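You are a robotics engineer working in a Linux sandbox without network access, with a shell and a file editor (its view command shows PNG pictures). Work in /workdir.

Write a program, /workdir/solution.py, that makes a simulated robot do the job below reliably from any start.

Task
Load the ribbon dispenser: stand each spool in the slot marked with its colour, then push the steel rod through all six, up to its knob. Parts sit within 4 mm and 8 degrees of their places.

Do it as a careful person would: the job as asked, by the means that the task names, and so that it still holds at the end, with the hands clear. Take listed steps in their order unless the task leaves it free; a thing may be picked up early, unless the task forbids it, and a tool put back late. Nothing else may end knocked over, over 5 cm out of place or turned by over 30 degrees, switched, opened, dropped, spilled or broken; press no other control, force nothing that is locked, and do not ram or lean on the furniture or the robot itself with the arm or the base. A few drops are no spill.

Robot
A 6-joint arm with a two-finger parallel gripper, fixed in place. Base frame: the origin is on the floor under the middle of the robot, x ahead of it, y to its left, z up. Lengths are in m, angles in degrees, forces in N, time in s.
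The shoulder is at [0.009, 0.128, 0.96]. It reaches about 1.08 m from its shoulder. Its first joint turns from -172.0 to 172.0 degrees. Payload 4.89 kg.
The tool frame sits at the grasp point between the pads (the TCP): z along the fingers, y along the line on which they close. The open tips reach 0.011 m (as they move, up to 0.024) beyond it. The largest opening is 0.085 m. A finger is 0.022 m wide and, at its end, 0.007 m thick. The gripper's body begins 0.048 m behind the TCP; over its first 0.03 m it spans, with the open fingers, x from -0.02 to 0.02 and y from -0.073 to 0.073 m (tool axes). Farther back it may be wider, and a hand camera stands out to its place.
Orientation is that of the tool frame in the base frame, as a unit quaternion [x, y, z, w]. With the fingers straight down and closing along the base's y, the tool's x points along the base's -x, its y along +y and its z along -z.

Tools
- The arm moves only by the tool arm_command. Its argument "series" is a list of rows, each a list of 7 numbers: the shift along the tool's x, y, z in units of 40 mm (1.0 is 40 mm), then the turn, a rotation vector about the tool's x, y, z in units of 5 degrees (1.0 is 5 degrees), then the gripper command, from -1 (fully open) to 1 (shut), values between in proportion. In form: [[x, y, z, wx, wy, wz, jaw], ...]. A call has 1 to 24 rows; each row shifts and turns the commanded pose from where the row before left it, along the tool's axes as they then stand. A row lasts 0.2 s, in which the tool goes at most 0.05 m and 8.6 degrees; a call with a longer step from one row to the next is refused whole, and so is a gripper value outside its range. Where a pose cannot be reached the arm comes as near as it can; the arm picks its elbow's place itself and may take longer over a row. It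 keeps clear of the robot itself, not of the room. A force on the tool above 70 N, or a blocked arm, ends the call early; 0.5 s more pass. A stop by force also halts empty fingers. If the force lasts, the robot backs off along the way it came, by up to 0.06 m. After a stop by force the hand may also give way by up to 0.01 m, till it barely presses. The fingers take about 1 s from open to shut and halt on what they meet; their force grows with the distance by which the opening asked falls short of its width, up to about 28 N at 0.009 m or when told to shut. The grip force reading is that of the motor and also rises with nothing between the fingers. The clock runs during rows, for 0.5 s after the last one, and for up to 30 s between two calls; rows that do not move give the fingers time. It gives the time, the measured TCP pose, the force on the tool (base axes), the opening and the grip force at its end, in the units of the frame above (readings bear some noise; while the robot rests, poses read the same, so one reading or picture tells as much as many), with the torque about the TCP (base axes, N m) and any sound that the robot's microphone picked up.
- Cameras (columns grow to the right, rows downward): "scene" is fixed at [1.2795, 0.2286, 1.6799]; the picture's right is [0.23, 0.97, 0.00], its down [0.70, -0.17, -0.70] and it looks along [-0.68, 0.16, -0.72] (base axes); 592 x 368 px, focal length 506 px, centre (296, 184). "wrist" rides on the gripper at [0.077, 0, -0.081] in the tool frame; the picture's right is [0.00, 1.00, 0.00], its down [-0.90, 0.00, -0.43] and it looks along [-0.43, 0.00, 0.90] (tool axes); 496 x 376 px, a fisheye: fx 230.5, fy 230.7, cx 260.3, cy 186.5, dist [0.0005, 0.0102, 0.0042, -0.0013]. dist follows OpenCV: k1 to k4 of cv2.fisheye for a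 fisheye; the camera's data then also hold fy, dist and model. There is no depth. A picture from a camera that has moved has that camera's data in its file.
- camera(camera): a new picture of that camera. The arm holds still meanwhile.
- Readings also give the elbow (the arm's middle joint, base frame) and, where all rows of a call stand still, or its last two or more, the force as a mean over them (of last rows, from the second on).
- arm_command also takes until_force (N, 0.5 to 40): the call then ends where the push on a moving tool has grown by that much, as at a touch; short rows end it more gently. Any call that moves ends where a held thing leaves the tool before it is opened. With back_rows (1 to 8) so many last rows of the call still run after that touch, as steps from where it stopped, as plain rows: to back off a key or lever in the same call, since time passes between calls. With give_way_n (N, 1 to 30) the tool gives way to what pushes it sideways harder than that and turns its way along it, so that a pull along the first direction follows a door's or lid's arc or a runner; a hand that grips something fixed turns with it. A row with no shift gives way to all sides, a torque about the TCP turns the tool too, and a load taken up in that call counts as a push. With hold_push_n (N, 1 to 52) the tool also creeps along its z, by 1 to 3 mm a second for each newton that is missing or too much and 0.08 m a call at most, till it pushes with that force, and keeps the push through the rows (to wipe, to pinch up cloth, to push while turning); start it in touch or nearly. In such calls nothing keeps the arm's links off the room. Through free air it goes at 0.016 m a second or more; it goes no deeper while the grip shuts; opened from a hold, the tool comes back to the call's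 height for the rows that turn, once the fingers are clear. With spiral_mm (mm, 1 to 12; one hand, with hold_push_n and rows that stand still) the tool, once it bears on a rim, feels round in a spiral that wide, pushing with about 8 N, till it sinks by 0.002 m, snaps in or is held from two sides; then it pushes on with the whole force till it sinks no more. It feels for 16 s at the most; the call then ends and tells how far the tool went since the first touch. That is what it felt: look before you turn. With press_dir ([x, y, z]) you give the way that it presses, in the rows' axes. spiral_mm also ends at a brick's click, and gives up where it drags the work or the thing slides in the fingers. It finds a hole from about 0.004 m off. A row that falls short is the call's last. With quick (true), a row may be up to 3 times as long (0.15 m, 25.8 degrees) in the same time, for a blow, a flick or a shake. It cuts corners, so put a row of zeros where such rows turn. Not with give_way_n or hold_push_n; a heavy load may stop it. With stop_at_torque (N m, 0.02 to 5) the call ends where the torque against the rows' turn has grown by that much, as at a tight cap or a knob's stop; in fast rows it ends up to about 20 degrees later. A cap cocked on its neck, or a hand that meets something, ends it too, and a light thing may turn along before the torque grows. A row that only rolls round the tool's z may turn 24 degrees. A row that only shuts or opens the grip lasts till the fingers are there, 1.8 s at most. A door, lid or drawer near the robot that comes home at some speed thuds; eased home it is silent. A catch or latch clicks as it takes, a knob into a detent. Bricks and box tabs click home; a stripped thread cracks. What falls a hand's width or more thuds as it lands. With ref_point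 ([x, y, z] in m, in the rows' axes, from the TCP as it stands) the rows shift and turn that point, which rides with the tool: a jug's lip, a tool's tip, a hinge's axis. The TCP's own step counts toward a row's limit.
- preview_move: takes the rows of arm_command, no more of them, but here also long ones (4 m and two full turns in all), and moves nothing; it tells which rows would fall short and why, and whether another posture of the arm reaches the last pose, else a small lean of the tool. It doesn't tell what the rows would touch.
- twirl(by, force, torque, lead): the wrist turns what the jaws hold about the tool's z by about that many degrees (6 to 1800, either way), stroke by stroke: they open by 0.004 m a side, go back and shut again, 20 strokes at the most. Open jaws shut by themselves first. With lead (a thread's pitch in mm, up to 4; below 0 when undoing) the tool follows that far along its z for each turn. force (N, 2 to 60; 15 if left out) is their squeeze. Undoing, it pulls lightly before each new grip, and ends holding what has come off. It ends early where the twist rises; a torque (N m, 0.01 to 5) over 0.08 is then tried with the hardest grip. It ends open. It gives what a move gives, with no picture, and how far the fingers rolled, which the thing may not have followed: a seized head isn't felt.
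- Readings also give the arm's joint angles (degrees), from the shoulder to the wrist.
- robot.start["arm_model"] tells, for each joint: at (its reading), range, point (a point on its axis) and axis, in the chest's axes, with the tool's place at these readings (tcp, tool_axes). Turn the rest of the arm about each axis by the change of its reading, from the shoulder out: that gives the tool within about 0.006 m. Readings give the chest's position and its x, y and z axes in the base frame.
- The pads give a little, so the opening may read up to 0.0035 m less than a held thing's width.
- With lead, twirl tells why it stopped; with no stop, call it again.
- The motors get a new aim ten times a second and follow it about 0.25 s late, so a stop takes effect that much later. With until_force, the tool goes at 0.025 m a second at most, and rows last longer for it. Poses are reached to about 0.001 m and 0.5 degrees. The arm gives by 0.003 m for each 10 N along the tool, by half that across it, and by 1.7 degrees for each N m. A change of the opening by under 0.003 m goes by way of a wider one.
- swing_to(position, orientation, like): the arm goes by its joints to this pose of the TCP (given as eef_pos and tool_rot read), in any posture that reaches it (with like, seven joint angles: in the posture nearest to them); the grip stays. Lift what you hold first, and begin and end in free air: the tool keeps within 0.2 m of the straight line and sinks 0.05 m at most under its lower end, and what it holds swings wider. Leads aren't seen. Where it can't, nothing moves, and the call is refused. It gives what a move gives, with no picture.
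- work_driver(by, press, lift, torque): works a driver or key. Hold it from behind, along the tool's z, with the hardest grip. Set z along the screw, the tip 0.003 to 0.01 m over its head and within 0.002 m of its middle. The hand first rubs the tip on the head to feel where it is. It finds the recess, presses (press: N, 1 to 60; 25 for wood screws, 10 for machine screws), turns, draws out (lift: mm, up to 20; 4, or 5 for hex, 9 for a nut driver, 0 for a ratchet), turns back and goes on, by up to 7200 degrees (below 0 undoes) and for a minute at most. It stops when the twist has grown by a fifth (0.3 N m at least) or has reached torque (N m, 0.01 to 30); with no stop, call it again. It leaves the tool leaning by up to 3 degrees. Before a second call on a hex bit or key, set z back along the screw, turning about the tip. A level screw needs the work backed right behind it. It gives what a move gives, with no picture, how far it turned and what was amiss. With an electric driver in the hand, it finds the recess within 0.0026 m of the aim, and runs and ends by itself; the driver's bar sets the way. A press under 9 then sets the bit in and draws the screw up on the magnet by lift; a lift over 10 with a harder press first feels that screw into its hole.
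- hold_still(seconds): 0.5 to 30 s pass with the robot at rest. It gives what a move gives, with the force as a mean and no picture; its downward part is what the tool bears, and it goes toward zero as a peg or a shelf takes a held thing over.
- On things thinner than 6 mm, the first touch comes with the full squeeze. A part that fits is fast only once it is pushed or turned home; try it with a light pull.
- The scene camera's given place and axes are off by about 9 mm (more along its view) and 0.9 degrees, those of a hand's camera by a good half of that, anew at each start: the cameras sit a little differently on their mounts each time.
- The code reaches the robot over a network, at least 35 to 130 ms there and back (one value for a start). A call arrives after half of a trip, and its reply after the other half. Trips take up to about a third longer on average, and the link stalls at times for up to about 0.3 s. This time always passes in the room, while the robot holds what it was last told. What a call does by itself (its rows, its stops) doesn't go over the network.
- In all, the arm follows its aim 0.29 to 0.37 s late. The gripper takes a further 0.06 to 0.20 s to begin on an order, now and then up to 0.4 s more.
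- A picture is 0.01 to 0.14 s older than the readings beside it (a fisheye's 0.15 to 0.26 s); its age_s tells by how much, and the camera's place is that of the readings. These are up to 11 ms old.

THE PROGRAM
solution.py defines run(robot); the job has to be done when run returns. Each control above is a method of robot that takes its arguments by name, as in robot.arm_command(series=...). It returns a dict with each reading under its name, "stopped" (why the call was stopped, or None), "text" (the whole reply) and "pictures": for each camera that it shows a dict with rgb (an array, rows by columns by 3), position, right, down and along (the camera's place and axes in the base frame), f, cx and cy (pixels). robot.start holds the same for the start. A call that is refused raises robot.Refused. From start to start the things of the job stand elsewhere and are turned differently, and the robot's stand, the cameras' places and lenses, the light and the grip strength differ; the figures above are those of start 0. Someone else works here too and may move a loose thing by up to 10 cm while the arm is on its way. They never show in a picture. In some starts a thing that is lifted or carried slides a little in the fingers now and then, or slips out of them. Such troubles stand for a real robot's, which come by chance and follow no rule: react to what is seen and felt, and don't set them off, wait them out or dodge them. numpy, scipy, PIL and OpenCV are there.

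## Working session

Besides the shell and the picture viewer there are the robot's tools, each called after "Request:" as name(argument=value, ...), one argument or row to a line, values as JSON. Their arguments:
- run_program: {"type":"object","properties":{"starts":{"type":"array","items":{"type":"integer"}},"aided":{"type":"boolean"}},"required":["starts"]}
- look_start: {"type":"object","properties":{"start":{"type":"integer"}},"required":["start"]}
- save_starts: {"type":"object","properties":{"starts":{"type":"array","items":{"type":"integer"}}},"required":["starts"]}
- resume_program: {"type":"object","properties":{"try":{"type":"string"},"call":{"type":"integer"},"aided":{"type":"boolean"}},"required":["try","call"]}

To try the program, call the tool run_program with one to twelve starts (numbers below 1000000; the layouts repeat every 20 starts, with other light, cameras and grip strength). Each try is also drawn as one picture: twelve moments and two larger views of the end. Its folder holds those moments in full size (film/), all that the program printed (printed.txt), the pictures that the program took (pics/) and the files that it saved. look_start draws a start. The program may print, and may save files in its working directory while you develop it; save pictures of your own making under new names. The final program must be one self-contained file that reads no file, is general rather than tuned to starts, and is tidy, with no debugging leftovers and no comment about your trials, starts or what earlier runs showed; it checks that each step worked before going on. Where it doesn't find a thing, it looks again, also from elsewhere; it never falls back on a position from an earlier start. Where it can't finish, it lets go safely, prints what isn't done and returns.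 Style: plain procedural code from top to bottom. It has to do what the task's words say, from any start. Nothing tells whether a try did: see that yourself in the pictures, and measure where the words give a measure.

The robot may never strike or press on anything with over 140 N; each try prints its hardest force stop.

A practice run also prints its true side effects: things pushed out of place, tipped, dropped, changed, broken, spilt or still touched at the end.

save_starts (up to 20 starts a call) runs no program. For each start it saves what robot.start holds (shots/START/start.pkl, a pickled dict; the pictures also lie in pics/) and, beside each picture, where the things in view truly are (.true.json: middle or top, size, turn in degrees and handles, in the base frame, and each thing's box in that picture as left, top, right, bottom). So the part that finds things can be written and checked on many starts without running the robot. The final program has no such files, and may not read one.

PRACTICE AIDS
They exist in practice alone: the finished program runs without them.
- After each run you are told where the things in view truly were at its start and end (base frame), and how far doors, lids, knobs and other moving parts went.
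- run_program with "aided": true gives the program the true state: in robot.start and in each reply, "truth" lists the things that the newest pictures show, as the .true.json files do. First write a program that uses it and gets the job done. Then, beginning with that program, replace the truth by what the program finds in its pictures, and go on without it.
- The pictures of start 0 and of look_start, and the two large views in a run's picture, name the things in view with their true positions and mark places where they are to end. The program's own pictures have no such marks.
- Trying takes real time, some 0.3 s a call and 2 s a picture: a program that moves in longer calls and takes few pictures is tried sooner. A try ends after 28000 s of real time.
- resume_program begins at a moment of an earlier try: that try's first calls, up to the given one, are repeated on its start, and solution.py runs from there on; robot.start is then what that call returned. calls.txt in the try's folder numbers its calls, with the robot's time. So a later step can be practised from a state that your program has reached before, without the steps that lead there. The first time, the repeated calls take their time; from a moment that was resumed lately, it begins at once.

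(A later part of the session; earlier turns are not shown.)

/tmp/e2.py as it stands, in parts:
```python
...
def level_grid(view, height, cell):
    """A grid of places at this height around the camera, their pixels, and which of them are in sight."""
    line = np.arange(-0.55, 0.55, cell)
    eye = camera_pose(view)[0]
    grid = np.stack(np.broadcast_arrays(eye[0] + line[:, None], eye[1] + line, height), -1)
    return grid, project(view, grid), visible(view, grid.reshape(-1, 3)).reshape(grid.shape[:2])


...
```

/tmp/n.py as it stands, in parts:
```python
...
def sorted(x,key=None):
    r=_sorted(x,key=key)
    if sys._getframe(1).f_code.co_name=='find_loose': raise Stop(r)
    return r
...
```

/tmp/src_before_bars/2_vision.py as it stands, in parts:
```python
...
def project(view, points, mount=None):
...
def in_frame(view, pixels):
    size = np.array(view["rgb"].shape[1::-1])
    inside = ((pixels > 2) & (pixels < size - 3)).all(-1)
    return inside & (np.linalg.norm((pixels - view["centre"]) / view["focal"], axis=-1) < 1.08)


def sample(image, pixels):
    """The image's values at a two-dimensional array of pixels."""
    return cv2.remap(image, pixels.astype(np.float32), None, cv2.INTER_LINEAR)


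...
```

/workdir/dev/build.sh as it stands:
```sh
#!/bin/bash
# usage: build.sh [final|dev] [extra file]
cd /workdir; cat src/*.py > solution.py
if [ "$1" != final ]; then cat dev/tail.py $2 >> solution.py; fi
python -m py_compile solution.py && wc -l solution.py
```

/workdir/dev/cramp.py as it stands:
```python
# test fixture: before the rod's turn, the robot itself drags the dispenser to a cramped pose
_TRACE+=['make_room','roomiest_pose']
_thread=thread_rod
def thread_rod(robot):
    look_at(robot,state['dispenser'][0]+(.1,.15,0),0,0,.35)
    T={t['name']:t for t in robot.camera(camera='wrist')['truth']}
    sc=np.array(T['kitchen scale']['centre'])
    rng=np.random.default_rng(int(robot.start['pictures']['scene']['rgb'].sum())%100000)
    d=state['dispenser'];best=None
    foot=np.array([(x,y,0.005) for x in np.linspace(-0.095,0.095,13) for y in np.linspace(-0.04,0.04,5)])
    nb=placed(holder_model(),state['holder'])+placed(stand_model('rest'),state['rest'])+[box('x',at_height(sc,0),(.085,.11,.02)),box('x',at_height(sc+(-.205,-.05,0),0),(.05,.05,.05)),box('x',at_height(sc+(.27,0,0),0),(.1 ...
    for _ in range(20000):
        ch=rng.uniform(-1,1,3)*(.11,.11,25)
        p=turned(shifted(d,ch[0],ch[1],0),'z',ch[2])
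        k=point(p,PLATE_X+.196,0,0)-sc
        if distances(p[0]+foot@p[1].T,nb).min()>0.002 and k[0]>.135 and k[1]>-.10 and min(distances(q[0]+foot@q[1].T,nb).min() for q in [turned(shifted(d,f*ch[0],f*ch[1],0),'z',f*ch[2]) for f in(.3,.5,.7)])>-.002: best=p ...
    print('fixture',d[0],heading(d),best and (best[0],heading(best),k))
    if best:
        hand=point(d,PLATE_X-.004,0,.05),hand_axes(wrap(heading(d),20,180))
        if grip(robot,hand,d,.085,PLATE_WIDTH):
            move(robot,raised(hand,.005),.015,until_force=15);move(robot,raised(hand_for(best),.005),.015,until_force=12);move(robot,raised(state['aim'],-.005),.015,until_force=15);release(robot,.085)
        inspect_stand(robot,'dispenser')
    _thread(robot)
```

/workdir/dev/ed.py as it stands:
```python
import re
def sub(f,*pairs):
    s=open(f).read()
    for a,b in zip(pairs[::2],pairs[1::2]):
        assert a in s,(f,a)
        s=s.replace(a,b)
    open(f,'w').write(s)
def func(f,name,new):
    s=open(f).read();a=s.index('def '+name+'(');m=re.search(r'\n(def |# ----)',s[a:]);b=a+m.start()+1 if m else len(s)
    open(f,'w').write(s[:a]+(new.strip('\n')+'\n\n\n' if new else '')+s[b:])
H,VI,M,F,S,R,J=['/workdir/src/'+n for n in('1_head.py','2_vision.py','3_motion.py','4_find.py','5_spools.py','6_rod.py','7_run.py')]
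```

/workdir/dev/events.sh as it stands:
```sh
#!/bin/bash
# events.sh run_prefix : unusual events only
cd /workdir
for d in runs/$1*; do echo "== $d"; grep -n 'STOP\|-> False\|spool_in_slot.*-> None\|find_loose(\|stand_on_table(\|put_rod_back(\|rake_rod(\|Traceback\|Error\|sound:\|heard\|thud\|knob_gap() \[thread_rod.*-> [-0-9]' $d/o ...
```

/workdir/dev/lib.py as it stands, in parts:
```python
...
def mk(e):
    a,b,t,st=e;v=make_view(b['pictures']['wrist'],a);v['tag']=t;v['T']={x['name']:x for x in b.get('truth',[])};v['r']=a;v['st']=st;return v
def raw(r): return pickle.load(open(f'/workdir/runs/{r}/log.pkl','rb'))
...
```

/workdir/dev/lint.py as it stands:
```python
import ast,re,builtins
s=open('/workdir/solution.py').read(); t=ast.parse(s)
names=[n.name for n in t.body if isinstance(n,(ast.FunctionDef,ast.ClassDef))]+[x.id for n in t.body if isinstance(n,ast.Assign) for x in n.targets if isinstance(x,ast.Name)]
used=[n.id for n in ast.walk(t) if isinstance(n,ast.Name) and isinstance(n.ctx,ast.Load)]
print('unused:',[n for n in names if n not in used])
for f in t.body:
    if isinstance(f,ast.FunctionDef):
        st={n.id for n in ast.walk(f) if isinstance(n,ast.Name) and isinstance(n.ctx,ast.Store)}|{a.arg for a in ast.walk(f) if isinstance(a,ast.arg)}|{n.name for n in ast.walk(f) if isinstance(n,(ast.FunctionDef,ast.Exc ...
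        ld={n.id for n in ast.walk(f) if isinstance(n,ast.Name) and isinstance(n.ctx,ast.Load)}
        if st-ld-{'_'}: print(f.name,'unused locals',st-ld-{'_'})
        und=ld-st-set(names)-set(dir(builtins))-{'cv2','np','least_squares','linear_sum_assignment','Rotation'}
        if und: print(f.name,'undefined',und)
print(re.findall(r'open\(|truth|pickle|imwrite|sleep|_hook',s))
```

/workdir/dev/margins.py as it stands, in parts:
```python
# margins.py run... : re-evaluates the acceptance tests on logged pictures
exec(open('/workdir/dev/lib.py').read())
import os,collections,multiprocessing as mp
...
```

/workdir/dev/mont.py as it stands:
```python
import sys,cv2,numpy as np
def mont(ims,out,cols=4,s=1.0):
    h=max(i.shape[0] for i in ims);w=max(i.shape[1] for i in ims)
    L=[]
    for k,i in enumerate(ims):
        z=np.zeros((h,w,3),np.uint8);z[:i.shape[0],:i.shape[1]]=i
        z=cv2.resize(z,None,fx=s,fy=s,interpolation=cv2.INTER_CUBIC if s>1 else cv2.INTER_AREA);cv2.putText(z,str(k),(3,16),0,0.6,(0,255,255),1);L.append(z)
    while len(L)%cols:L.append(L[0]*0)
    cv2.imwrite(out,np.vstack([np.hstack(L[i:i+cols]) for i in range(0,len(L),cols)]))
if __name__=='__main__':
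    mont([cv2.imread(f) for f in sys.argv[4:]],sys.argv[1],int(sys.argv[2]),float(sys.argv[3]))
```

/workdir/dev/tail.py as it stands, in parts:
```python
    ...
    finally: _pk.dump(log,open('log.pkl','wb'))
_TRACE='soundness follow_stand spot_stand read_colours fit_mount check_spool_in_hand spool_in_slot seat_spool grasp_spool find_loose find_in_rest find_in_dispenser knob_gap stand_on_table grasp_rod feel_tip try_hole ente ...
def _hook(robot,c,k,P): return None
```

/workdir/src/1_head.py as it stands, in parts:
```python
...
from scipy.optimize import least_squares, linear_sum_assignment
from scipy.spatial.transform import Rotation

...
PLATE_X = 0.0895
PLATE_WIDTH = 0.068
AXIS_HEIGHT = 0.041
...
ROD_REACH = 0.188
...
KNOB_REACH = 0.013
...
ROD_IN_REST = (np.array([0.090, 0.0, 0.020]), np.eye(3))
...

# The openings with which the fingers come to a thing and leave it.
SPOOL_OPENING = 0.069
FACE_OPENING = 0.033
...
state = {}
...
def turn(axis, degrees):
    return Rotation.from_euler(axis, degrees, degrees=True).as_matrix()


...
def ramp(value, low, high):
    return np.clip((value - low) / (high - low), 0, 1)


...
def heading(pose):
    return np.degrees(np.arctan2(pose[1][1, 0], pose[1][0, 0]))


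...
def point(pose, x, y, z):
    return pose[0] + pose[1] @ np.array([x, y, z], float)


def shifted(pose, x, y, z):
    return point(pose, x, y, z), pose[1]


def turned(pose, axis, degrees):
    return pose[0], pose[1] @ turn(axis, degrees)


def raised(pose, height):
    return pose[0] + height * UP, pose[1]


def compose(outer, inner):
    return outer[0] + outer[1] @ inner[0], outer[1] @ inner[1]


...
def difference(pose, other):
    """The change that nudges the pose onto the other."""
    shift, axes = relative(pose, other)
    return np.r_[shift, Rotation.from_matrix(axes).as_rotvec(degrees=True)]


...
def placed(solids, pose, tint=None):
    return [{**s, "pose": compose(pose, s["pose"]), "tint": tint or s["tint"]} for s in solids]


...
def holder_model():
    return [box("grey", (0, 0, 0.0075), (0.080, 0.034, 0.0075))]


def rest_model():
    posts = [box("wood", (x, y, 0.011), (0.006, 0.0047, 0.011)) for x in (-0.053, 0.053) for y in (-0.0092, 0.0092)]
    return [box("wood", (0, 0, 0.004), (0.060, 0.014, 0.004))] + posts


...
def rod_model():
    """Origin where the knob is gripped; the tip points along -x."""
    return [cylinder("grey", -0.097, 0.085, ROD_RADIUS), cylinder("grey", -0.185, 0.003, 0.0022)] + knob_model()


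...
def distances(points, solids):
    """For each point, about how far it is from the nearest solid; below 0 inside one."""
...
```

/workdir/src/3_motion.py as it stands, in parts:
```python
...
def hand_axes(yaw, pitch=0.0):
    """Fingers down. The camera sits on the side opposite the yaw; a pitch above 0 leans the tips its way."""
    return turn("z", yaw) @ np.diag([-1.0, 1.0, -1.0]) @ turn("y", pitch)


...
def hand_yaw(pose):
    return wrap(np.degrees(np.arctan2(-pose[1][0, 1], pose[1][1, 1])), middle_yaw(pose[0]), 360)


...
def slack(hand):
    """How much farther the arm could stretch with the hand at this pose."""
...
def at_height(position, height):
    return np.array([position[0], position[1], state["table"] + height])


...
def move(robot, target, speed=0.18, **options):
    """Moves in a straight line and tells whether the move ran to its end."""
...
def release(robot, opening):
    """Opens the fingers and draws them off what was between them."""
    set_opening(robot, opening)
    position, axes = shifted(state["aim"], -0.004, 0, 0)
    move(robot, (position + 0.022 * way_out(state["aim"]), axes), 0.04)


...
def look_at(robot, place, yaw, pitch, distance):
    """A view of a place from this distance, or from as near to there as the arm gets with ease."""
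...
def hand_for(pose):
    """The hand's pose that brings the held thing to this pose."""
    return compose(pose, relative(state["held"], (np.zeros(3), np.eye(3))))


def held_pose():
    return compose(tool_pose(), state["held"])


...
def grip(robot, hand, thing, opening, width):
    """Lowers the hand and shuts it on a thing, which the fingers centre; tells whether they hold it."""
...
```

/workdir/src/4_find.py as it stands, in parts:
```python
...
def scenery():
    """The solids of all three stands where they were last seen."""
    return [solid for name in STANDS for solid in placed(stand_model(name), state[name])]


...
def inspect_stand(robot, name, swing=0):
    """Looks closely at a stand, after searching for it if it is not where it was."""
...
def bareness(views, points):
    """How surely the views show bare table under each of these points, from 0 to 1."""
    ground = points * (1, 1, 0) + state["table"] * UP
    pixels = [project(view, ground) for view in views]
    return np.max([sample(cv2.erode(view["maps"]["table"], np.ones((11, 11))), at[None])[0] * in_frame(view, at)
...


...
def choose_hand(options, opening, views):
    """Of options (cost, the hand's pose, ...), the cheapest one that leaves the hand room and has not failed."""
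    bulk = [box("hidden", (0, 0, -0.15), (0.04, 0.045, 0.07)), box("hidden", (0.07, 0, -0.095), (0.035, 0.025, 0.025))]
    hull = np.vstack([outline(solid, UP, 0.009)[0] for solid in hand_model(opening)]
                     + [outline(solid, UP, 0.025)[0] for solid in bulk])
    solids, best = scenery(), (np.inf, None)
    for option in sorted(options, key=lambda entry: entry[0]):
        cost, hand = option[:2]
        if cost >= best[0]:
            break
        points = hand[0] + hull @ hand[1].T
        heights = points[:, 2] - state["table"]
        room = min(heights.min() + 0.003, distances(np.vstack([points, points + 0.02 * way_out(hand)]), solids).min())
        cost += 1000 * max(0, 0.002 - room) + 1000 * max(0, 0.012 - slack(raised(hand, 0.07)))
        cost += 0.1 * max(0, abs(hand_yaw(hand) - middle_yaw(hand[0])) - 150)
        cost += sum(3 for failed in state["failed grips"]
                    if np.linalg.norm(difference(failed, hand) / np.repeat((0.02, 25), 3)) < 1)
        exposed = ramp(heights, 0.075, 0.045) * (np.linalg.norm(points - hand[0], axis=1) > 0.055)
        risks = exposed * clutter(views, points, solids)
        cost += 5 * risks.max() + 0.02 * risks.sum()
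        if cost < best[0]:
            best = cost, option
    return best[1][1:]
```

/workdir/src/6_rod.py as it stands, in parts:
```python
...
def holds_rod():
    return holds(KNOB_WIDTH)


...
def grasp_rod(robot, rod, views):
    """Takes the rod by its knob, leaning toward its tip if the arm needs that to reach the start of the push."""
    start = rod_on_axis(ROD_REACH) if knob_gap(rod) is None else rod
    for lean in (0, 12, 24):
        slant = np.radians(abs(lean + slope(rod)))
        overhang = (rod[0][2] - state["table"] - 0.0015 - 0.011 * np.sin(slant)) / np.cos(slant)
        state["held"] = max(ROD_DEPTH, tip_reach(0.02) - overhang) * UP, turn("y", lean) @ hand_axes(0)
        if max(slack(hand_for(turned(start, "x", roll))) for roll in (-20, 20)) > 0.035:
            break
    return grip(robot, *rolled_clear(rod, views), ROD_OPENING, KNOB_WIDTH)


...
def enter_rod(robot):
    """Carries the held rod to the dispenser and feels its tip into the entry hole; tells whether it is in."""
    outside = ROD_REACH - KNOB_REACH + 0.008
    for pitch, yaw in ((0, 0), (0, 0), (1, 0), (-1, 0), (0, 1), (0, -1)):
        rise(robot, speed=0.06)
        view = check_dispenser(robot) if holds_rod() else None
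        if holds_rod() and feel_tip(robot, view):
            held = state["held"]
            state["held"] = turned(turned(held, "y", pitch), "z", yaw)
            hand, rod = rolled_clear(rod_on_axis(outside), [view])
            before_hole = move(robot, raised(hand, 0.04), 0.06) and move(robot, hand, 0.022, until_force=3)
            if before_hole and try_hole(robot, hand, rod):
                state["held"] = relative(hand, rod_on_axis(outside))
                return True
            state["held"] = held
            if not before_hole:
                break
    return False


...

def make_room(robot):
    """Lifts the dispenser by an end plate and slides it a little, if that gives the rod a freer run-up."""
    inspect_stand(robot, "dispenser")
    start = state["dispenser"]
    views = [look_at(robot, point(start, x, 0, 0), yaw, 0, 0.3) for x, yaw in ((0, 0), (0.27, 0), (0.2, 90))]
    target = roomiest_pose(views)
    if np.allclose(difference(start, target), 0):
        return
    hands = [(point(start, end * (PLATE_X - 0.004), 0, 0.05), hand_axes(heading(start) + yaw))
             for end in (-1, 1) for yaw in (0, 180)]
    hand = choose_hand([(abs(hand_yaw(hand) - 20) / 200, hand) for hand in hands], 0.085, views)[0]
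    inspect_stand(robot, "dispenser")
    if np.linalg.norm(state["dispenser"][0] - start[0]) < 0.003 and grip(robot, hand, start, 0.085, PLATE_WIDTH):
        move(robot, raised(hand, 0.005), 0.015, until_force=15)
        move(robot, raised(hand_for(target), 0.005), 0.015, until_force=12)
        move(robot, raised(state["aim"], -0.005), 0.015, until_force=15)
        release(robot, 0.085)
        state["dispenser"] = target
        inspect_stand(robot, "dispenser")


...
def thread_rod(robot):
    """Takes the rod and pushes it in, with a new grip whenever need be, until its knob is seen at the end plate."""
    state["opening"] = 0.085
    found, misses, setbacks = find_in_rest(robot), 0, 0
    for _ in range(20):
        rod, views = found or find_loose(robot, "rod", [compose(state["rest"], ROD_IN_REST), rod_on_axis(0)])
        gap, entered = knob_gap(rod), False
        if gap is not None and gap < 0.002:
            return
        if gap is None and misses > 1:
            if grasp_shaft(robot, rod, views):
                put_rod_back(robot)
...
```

```bash
cd /workdir && for s in 713 724; do echo == $s; awk '/load_spool\(blue\)/{p=1} p' runs/060_start$s/out.txt | grep -v 'soundness() \[follow\|spool_in_slot\|TRUE .* spool\|^PIC' | sed 's/  */ /g; s/: the force on the tool//' | cut -c1-160 | grep -v 'travel<look_at.*gap85\|knob_gap\|choose_hand\|follow_stand' | head -42; done;  dev/events.sh 060_start723 40
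```

```text
== 713
 load_spool(blue) [do_job] -> None 3.0s 
t250.9 move<travel<look_at n18 [394.4 495.5 841.9] err[-0.5 -0.2 -0.8] F[0.02, 0.07, 0.06] gap69.3 
t258.7 move<travel<look_at n21 [427.8 632. 939.3] err[-0.6 -0.5 0.1] F[0.04, 0.17, 0.01] gap69.3 
t262.3 move<travel<lower n13 [477.8 522.6 820.7] err[ 0.3 -0.1 0.9] F[0.06, -0.36, -0.04] gap85.3 
t266.4 move<lower<grip n17 [476.6 522.7 756. ] err[-0.9 -0. 1.2] F[-0.23, -0.01, -0.32] gap85.3 
t268.7 set_opening<grip<thread_rod n1 [476.9 522.6 756.2] err F[1.25, -0.94, 0.41] gap67.9 
 grip() [thread_rod<do_job] -> True 0.0s <[85. 0. 51.3] -180.0 0.1>
t270.2 move<thread_rod<do_job n4 [476.6 522.3 759.5] err[-0.9 -0.4 -0.3] F[-1.55, -0.77, -4.84] gap67.9 
t275.8 move<thread_rod<do_job n24 [548.7 525.4 758.2] err[-39.2 -0.9 -3. ] F[-3.4, -0.3, -4.0] gap67.9 
t279.6 move<thread_rod<do_job n15 [587.3 526.8 758.7] err[-0.6 0.5 -2.5] F[-1.93, 0.04, -4.35] gap67.9 
t281.1 move<thread_rod<do_job n4 [587.6 527. 756.7] err[-0.2 0.7 0.9] F[-0.76, 0.21, 2.46] gap67.9 
t282.5 set_opening<release<thread_rod n1 [587.8 526.6 756. ] err F[0.11, -0.13, 0.74] gap85.1 
t284.8 move<release<thread_rod n8 [591.4 527.9 777.4] err[ 0.3 -0.7 -0.5] F[0.02, 0.03, -0.22] gap85.1 
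t287.0 move<rise<travel n7 [591. 528.4 820. ] err[-0.2 -0.1 0.2] F[0.07, -0.11, -0.08] gap85.1 
 TRUE ribbon dispenser [0.515, 0.481, 0.733] 32.0 0 tool [-108.5 -54.2 85.2]
 soundness() [best_fit<spot_stand<find_stand] -> 0.546 0.0s 
 spot_stand(dispenser) [find_stand<inspect_stand<thread_rod] -> <[516.2 482.1 704.8] 32.7 0.0> 10.6s 
 soundness() [find_in_rest<thread_rod<thread_rod] -> 0.730 0.0s 
 find_in_rest() [thread_rod<thread_rod<do_job] -> (<[472.5 345.9 724.8] -8.1 0.0>, ({}, {})) 0.8s 
t320.8 move<travel<lower n9 [469.9 346.3 819.9] err[0.3 0. 0.1] F[0.0, 0.32, 0.04] gap29.1 
t325.7 move<lower<grip n21 [468.4 345.4 739.2] err[-1.2 -0.9 0.7] F[-0.02, 0.12, 0.02] gap29.1 
t327.1 set_opening<grip<grasp_rod n1 [468.4 345.4 739.2] err F[-0.24, -0.01, 0.04] gap19.7 
 grip() [grasp_rod<thread_rod<thread_rod] -> True 0.0s <[-0.9 0. 14.9] -179.9 12.0>
 grasp_rod() [thread_rod<thread_rod<do_job] -> True 0.1s 
t330.2 move<rise<enter_rod n12 [470. 346.8 818.6] err[ 0.5 0.6 -1.2] F[-0.17, -0.07, -0.7] gap19.7 
t333.6 move<travel<look_at n13 [651.8 568.1 820.1] err[ 0.7 -0.5 0.3] F[-0.22, 0.02, -0.98] gap19.7 
 TRUE steel rod [0.582, 0.524, 0.846] -117.0 117 tool [86.4 0.5 -4. ]
t337.1 move<feel_tip<enter_rod n10 [725.4 616.9 840.9] err[ 0. 0.7 -0.3] F[-0.03, 0.05, -0.55] gap19.7 
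t340.8 move<feel_tip<enter_rod n24 [725.8 617. 801.2] err[ 0.4 0.8 25. ] F[0.0, -0.6, -0.5] gap19.7 STOP stopped in row 16 changed by as much as was ask
t343.0 move<feel_tip<enter_rod n7 [725.3 616.8 812. ] err[-0.5 -0.2 0.8] F[-0.15, -0.05, -0.92] gap19.7 
 feel_tip() [enter_rod<thread_rod<thread_rod] -> True 0.0s <[-0.9 0. 14.9] -179.9 8.7>
t345.4 move<enter_rod<thread_rod n8 [753.2 633.7 800.6] err[-0.2 -0.5 0.2] F[0.05, -0.09, -1.12] gap19.7 
t348.5 move<enter_rod<thread_rod n12 [753.5 634.2 760.2] err[ 0.1 0. -0.2] F[-0.18, -0.3, -0.69] gap19.7 
t352.5 move<try_hole<enter_rod n16 [734.1 621.8 759.8] err[-0.8 -0.5 -0.6] F[0.19, -0.16, -0.51] gap19.7 
t353.8 move<try_hole<enter_rod n9 [734.3 622.1 761.2] err[-0.6 -0.2 -9.2] F[0.5, -0.5, -2.3] gap19.7 STOP stopped in row 4 changed by as much as was aske
 try_hole() [enter_rod<thread_rod<thread_rod] -> True 0.0s 
 enter_rod() [thread_rod<thread_rod<do_job] -> True 0.7s 
t355.2 move<push_rod<thread_rod n3 [734.3 622. 761.1] err[-0.1 0. 0.7] F[0.02, -0.36, -0.74] gap19.7 
t360.7 move<push_rod<thread_rod n24 [655.6 571.1 761.2] err[57.9 36.8 0.8] F[2.8, 0.2, 0.7] gap19.7 
t364.3 move<push_rod<thread_rod n19 [613.9 544. 761.7] err[16.2 9.7 1.3] F[-0.8, 0.1, -1.2] gap19.7 STOP stopped in row 15 changed by as much as was ask
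t365.7 set_opening<release<push_rod n1 [614.9 544.1 761.7] err F[1.6, 0.17, -0.19] gap29.3 
t368.1 move<release<push_rod n8 [616.8 546. 783.5] err[-0.5 -0.1 -0.8] F[-0.21, 0.22, -0.04] gap29.3 
== 724
 load_spool(blue) [do_job] -> None 2.7s 
t246.9 move<travel<look_at n18 [535.6 540.5 843.2] err[-0.4 0.1 -0. ] F[0.13, -0.14, -0.23] gap69.6 
t254.3 move<travel<look_at n18 [562.5 675.8 939.4] err[-0.2 0.3 -0.4] F[-0.05, 0.29, 0.26] gap69.6 
t258.1 move<travel<lower n14 [622.4 528.6 820.2] err[ 0.6 0.2 -0.2] F[-0.15, -0.26, 0.31] gap85.3 
t262.2 move<lower<grip n17 [621.4 528.9 756.3] err[-0.4 0.5 0.9] F[-0.09, 0.16, -0.08] gap85.3 
t264.5 set_opening<grip<thread_rod n1 [621.4 528.7 756.4] err F[1.72, -1.15, 0.36] gap68.1 
 grip() [thread_rod<do_job] -> True 0.0s <[85.2 0. 50.8] -179.9 0.1>
t266.0 move<thread_rod<do_job n4 [621.3 529.6 760.4] err[-0.5 1.2 0. ] F[-2.25, -0.7, -4.2] gap68.1 
t271.6 move<thread_rod<do_job n24 [685.2 559.8 760.4] err[-16.4 -8.1 -1. ] F[-1.5, -0.1, -4.1] gap68.1 
t273.9 move<thread_rod<do_job n8 [701.3 568.5 760. ] err[-0.3 0.6 -1.4] F[-1.88, 0.45, -3.95] gap68.1 
t275.4 move<thread_rod<do_job n4 [701.8 568.9 757.4] err[0.2 1. 1.2] F[-0.38, 0.38, 0.92] gap68.1 
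t276.8 set_opening<release<thread_rod n1 [701.8 569.1 756.4] err F[0.11, 0.03, 0.51] gap85.0 
t279.1 move<release<thread_rod n8 [705.5 570.1 779. ] err[0.3 0.5 0.7] F[-0.11, -0.15, 0.05] gap85.0 
t281.3 move<rise<travel n7 [705.7 569.9 821.1] err[0.4 0.2 0.7] F[-0.18, -0.04, 0.15] gap85.0 
 TRUE ribbon dispenser [0.623, 0.536, 0.733] 22.0 0 tool [-97.7 8.1 88.8]
 soundness() [best_fit<spot_stand<find_stand] -> 0.539 0.1s 
 spot_stand(dispenser) [find_stand<inspect_stand<thread_rod] -> <[623.6 536.3 705.4] 22.6 0.0> 13.9s 
 soundness() [find_in_rest<thread_rod<thread_rod] -> 0.763 0.0s 
 find_in_rest() [thread_rod<thread_rod<do_job] -> (<[536.7 396.6 725.4] -13.3 0.0>, ({}, {})) 0.9s 
t319.6 move<travel<lower n11 [538.1 431.8 820.7] err[-1. 0.3 0.3] F[0.21, -0.37, -0.11] gap28.7 
t324.9 move<lower<grip n23 [532.5 402.9 738.3] err[0.3 0.8 0.9] F[-0.07, -0.08, 0.09] gap28.7 
t326.5 set_opening<grip<grasp_rod n1 [532.4 402.9 738.4] err F[-0.2, 0.18, 0.32] gap19.6 
 grip() [grasp_rod<thread_rod<thread_rod] -> True 0.0s <[ 0.6 -0. 15.1] -179.9 24.2>
 grasp_rod() [thread_rod<thread_rod<do_job] -> True 0.1s 
t329.6 move<rise<enter_rod n12 [531.5 402.3 821.4] err[-0.7 0.1 1. ] F[0.0, -0.08, -0.12] gap0.1 STOP stopped in row 12: the held thing left the tool; the comma
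 enter_rod() [thread_rod<thread_rod<do_job] -> False 0.0s 
 TRUE steel rod [0.551, 0.149, 0.007] 31.0 88 tool [ -23.8 -23.3 1001.8]
 soundness() [best_fit<fit_loose<find_loose] -> 0.006 0.0s 
 soundness() [best_fit<fit_loose<find_loose] -> 0.163 0.0s 
 soundness() [best_fit<fit_loose<find_loose] -> 0.127 0.0s 
 soundness() [best_fit<fit_loose<find_loose] -> 0.179 0.0s 
 soundness() [best_fit<fit_loose<find_loose] -> 0.321 0.0s 
 soundness() [best_fit<fit_loose<find_loose] -> 0.000 0.0s 
 soundness() [best_fit<fit_loose<find_loose] -> 0.292 0.0s 
 soundness() [best_fit<fit_loose<find_loose] -> 0.301 0.0s 
 soundness() [best_fit<fit_loose<find_loose] -> 0.147 0.0s 
 soundness() [best_fit<fit_loose<find_loose] -> 0.009 0.0s 
 soundness() [best_fit<fit_loose<find_loose] -> 0.018 0.0s 
 soundness() [best_fit<fit_loose<find_loose] -> 0.346 0.0s 
 soundness() [best_fit<fit_loose<find_loose] -> 0.551 0.0s 
 soundness() [best_fit<fit_loose<find_loose] -> 0.277 0.0s 
 soundness() [best_fit<fit_loose<find_loose] -> 0.236 0.0s 
== runs/060_start723
255: follow_stand(dispenser) [inspect_stand<thread_rod<do_job] -> False 1.0s <[546. 608.5 705.1] 7.0 0.0>
276:t316.9 lower<grip n22 [526. 497. 775.3] err[ 1. -6.7 37.6] F[0.4, -0.8, 0.5] gap28.8 STOP row 14
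279: grip() [grasp_rod<thread_rod<thread_rod] -> False 0.0s <[ 0. 0. 14.] 180.0 24.0>
280: grasp_rod() [thread_rod<thread_rod<do_job] -> False 0.1s 
299: find_loose(rod) [thread_rod<thread_rod<do_job] -> (<[530.4 506.4 724.7] 7.0 0.2>, ({}, {}, {})) 12.8s 
304:t353.4 lower<grip n22 [526.3 497.3 775.3] err[ 1.3 -6.2 38. ] F[-0.3, 0.3, 0.2] gap29.0 STOP row 14
307: grip() [grasp_rod<thread_rod<thread_rod] -> False 0.0s <[ 0. 0. 14.] 180.0 24.0>
308: grasp_rod() [thread_rod<thread_rod<do_job] -> False 0.1s 
327: find_loose(rod) [thread_rod<thread_rod<do_job] -> (<[530.2 506.2 724.8] 6.6 0.8>, ({}, {}, {})) 12.7s 
335:t394.9 rise<travel n9 [447.5 496. 818.6] err[ 1.9 -0.4 -1.5] F[0.23, -0.66, 0.6] gap0.1 STOP row 9: the held thing left the tool; the commanded po
338: put_rod_back() [thread_rod<thread_rod<do_job] -> None 0.0s 
358: find_loose(rod) [thread_rod<thread_rod<do_job] -> (<[525.1 512.4 725.3] 17.4 1.4>, ({}, {}, {})) 13.8s 
365:t435.2 lower<grip n24 [507.9 549.9 797.8] err[-9.6 33.2 61.6] F[-0.5, -0.4, 2.1] gap28.7 STOP row 8
368: grip() [grasp_rod<thread_rod<thread_rod] -> False 0.0s <[ 0. 0. 14.] 180.0 24.0>
369: grasp_rod() [thread_rod<thread_rod<do_job] -> False 0.1s 
390: find_loose(rod) [thread_rod<thread_rod<do_job] -> (<[524. 512.9 728.3] 17.6 2.5>, ({}, {}, {})) 15.4s 
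410: put_rod_back() [thread_rod<thread_rod<do_job] -> None 0.2s 
431: find_loose(rod) [thread_rod<thread_rod<do_job] -> (<[536.7 487.3 724.7] -6.5 0.6>, ({}, {}, {})) 12.5s 
448:t548.6 feel_tip<enter_rod n24 [824.1 673.8 787.3] err[ 0.1 -1.4 12.9] F[0.6, -0.1, -0.8] gap20.1 STOP row 20
454: enter_rod() [thread_rod<thread_rod<do_job] -> False 1.1s 
465:t573.9 lower<put_rod_back n21 [529.1 488. 745. ] err[-1.3 0.7 5.8] F[-0.9, -1.9, -0.5] gap20.1 STOP row 20
468: put_rod_back() [thread_rod<thread_rod<do_job] -> None 0.2s 
527: find_loose(rod) [thread_rod<thread_rod<do_job] -> (<[535.9 488. 724.8] -6.3 -0.3>, ({}, {}, {})) 13.0s 
544:t675.7 feel_tip<enter_rod n24 [812.5 589.6 791.3] err[ 0.1 -1.6 15.1] F[0.3, -0.8, 0.0] gap19.8 STOP row 19
551:t688.9 try_hole<enter_rod n9 [823. 592.4 760.7] err[ 0.1 0.7 -9.5] F[0.9, 0.8, -1.6] gap19.8 STOP row 3
568: knob_gap() [thread_rod<thread_rod<do_job] -> 0.016 0.0s 
589: knob_gap() [thread_rod<thread_rod<do_job] -> -0.000 0.0s 
```

View /workdir/runs/060_start713/film.png

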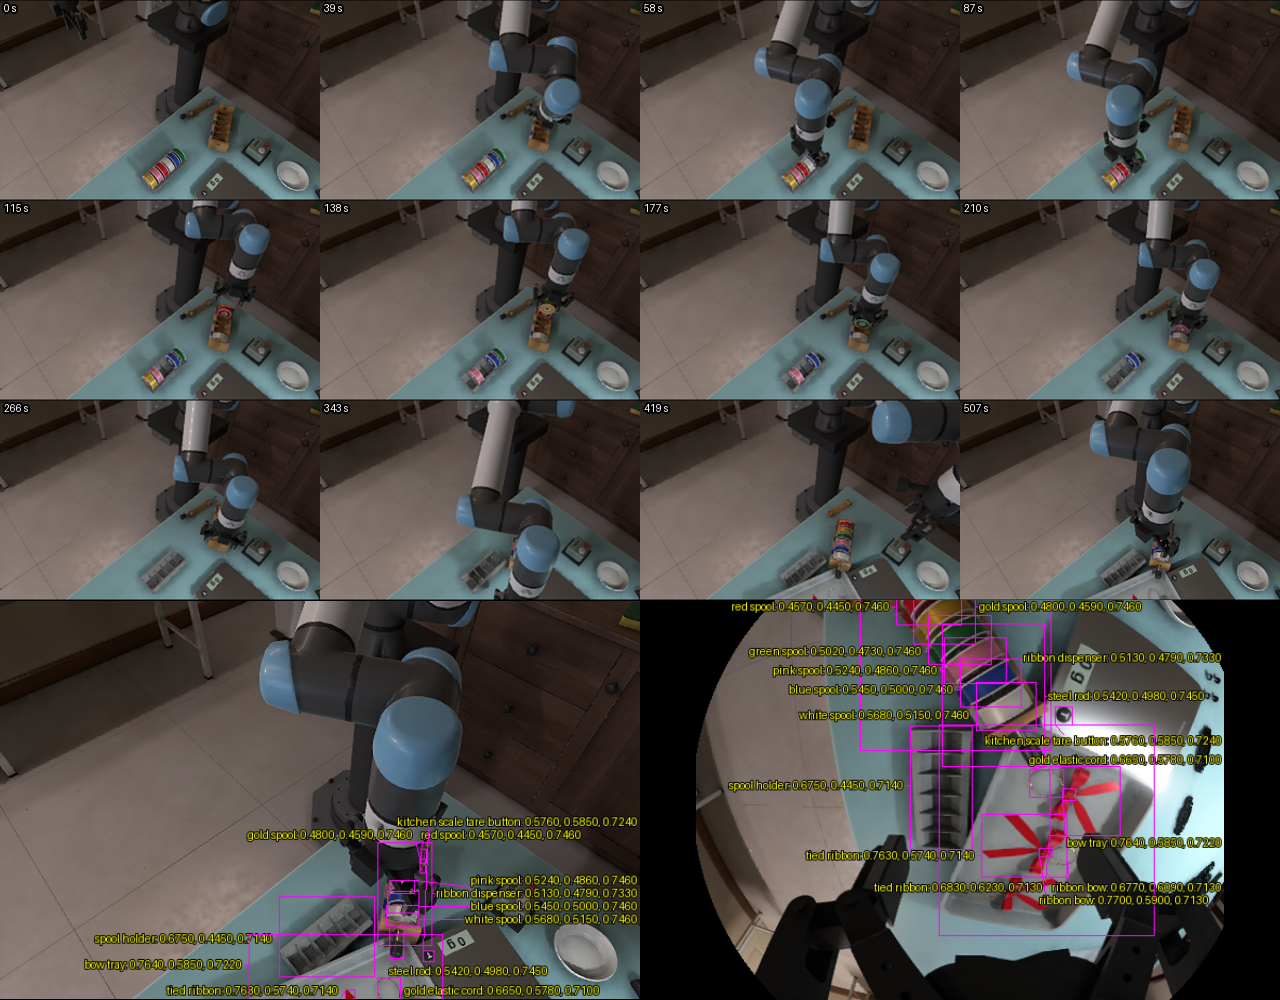

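```bash
cd /workdir && cat > /tmp/e.py <<'E'
exec(open('/workdir/dev/ed.py').read())
sub(H,'from scipy.spatial.transform import','from scipy.spatial import KDTree\nfrom scipy.spatial.transform import')
func(F,'clutter','''
def clutter(views):
    """The places (x, y) within the table's outline that neither show bare nor belong to a stand, as a search tree."""
    grid = level_grid(views[0], state["table"], 0.007)[0]
    places = grid.reshape(-1, 3)
    bare = (bareness(views, places) > 0.3).reshape(grid.shape[:2])
    known = (distances(places, scenery()) < 0.012).reshape(bare.shape)
    table = np.ones(bare.shape, np.uint8)
    if bare.any():
        table = cv2.fillConvexPoly(0 * table, cv2.convexHull(cv2.findNonZero(table * bare)), 1)
    return KDTree(grid[cv2.morphologyEx(table * ~(bare | known), cv2.MORPH_OPEN, np.ones((3, 3))) > 0, :2])
''')
sub(F,'solids, best = scenery(), (np.inf, None)','solids, things, best = scenery(), clutter(views), (np.inf, None)',
'exposed * clutter(views, points, solids)','exposed * ramp(things.query(points[:, :2])[0], 0.008, 0.004)')
func(R,'roomiest_pose','''
def run_up(dispenser, things):
    """The distances from the knob's way to the things on the table, and the arm's slack where that way begins."""
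    way = np.array([point(dispenser, PLATE_X + x, 0, AXIS_HEIGHT) for x in np.linspace(ROD_REACH + 0.01, 0.04, 9)])
    return things.query(way[:, :2])[0], slack((way[0], hand_axes(heading(dispenser), -ROD_LEANS[-1])))


def roomiest_pose(home, things):
    """The dispenser's pose near this one that leaves most room around it and for the rod's run-up."""
    foot = np.array([(x, y, 0.005) for x in np.linspace(-PLATE_X, PLATE_X, 13)
                     for y in np.linspace(-PLATE_WIDTH, PLATE_WIDTH, 5) / 2])
    stands = placed(holder_model(), state["holder"]) + placed(rest_model(), state["rest"])
    stands += placed(rod_model(), compose(state["rest"], ROD_IN_REST))
    options = []
    for steps in np.indices((7, 7, 11)).reshape(3, -1).T - (3, 3, 5):
        pose = turned(shifted(home, 0.01 * steps[0], 0.01 * steps[1], 0), "z", 5 * steps[2])
        ground = pose[0] + foot @ pose[1].T
        room = np.minimum(distances(ground, stands), things.query(ground[:, :2])[0])
        gaps, spare = run_up(pose, things)
        cost = 0.2 * np.linalg.norm(steps) + 3 * ramp(gaps, 0.035, 0.005).sum() + 100 * max(0, 0.05 - spare)
        options.append((cost + ramp(room.min(), 0.03, 0) + ramp(room, 0.006, 0).sum(), pose))
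    return min(options, key=lambda entry: entry[0])[1]


def slide_dispenser(robot, target, views):
    """Lifts one end of the dispenser slightly and slides it to this pose."""
    start = state["dispenser"]
    hands = [(point(start, end * (PLATE_X - 0.004), 0, 0.05), hand_axes(heading(start) + yaw))
             for end in (-1, 1) for yaw in (0, 180)]
    hand = choose_hand([(abs(hand_yaw(hand) - 20) / 200, hand) for hand in hands], 0.085, views)[0]
    if grip(robot, hand, start, 0.085, PLATE_WIDTH):
        if move(robot, raised(hand, 0.005), 0.015, until_force=15):
            move(robot, raised(hand_for(target), 0.005), 0.015, until_force=12)
        move(robot, (at_height(state["aim"][0], 0.05), state["aim"][1]), 0.015, until_force=15)
        state["dispenser"] = at_height(held_pose()[0], 0), turn("z", heading(held_pose()))
        release(robot, 0.085)
''')
func(R,'make_room','''
def make_room(robot):
    """Shifts the dispenser a little if the rod's run-up leads over other things or out of the arm's reach."""
    state["opening"] = 0.085
    home = state["dispenser"]
    for _ in range(3):
        start = state["dispenser"]
        views = [look_at(robot, point(start, x, 0, 0), yaw, 0, 0.3) for x, yaw in ((0.2, 90), (0.27, 0), (0, 0))]
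        things = clutter(views)
        gaps, spare = run_up(start, things)
        target = start if gaps.min() > 0.015 and spare > 0.015 else roomiest_pose(home, things)
        if np.linalg.norm(point(target, 0.3, 0, 0) - point(start, 0.3, 0, 0)) < 0.008:
            return
        inspect_stand(robot, "dispenser")
        if np.linalg.norm(state["dispenser"][0] - start[0]) > 0.005:
            home = state["dispenser"]
        else:
            slide_dispenser(robot, target, views)
            inspect_stand(robot, "dispenser")
''')
sub(R,'for lean in (0, 12, 24):','for lean in ROD_LEANS:',
'''    state["opening"] = 0.085
    found, misses''','''    make_room(robot)
    found, misses''',
'''    outside = ROD_REACH - KNOB_REACH + 0.008
''','''    outside, place = ROD_REACH - KNOB_REACH + 0.008, state["dispenser"][0]
''','''if holds_rod() else None
''','''if holds_rod() else None
        if np.linalg.norm(state["dispenser"][0] - place) > 0.015:
            # The dispenser was moved, so its run-up has to be looked at anew.
            break
''')
sub(H,'''
# The openings with''','''# The hand's leans toward the rod's tip; each lets the arm reach a little farther.
ROD_LEANS = (0, 12, 24)

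# The openings with''')
sub('/workdir/dev/tail.py','grasp_shaft grip','grasp_shaft grip make_room roomiest_pose slide_dispenser')
sub('/workdir/dev/cramp.py',"_TRACE+=['make_room','roomiest_pose']\n","",
"ch=rng.uniform(-1,1,3)*(.11,.11,25)","ch=rng.uniform(-1,1,3)*(.1,.1,20)\n        if np.hypot(*ch[:2])>.1: continue")
E
python /tmp/e.py && dev/build.sh final && python dev/lint.py && python -c "
from scipy.spatial import KDTree;import numpy as np;print(KDTree(np.zeros((0,2))).query(np.zeros((2,2))))" && dev/build.sh dev
```

```text
1464 solution.py
unused: ['run']
clutter undefined {'KDTree'}
[]
(array([inf, inf]), array([0, 0]))
1520 solution.py
```

```bash
cd /workdir && cat > dev/lanes.py <<'E'
exec(open('/workdir/dev/lib.py').read())
ims=[]
for pre in sys.argv[1:]:
  for f in sorted(glob.glob(f'/workdir/runs/{pre}*/log.pkl')):
    r=f.split('/')[-2];L=raw(r)
    E=[e for e in L if e[2]=='look<look_at<make_room'][:3]
    if len(E)<3: continue
    state.update(E[-1][3]);vs=[mk(e) for e in E];th=clutter(vs);d=state['dispenser']
    g,sp=run_up(d,th);t=d if g.min()>.015 and sp>.015 else roomiest_pose(d,th)
    print(r,'gap %.0f spare %.0f'%(min(g.min(),1)*1000,sp*1000),difference(d,t)[[0,1,5]])
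    c=point(d,.1,0,0);xs=c[0]+np.arange(-.33,.33,.002);ys=c[1]+np.arange(-.3,.3,.002)
    G=np.stack(np.broadcast_arrays(xs[:,None],ys[None],state['table']),-1)
    v=vs[1];px=project(v,G)
    im=(sample(v['rgb'].astype(np.float32),px)*in_frame(v,px)[...,None]).clip(0,255).astype(np.uint8)[...,::-1].copy()
    P=lambda q:np.c_[(q[:,1]-ys[0])/.002,(q[:,0]-xs[0])/.002].astype(np.int32)
    for q in P(th.data): cv2.circle(im,tuple(int(x) for x in q),0,(0,0,255),2)
    for pose,col in((t,(0,255,255)),(d,(0,255,0))):
        for box_ in(((.09,-.017),(.3,-.017),(.3,.017),(.09,.017)),((-.09,-.034),(.09,-.034),(.09,.034),(-.09,.034))):
            cv2.polylines(im,[P(np.array([point(pose,x,y,0) for x,y in box_]))],True,col,1)
    cv2.putText(im,r[9:],(230,16),0,.6,(0,255,255),1);ims.append(im)
mont(ims,'/tmp/a.png',5,1)
E
```

```text
(no output)
```

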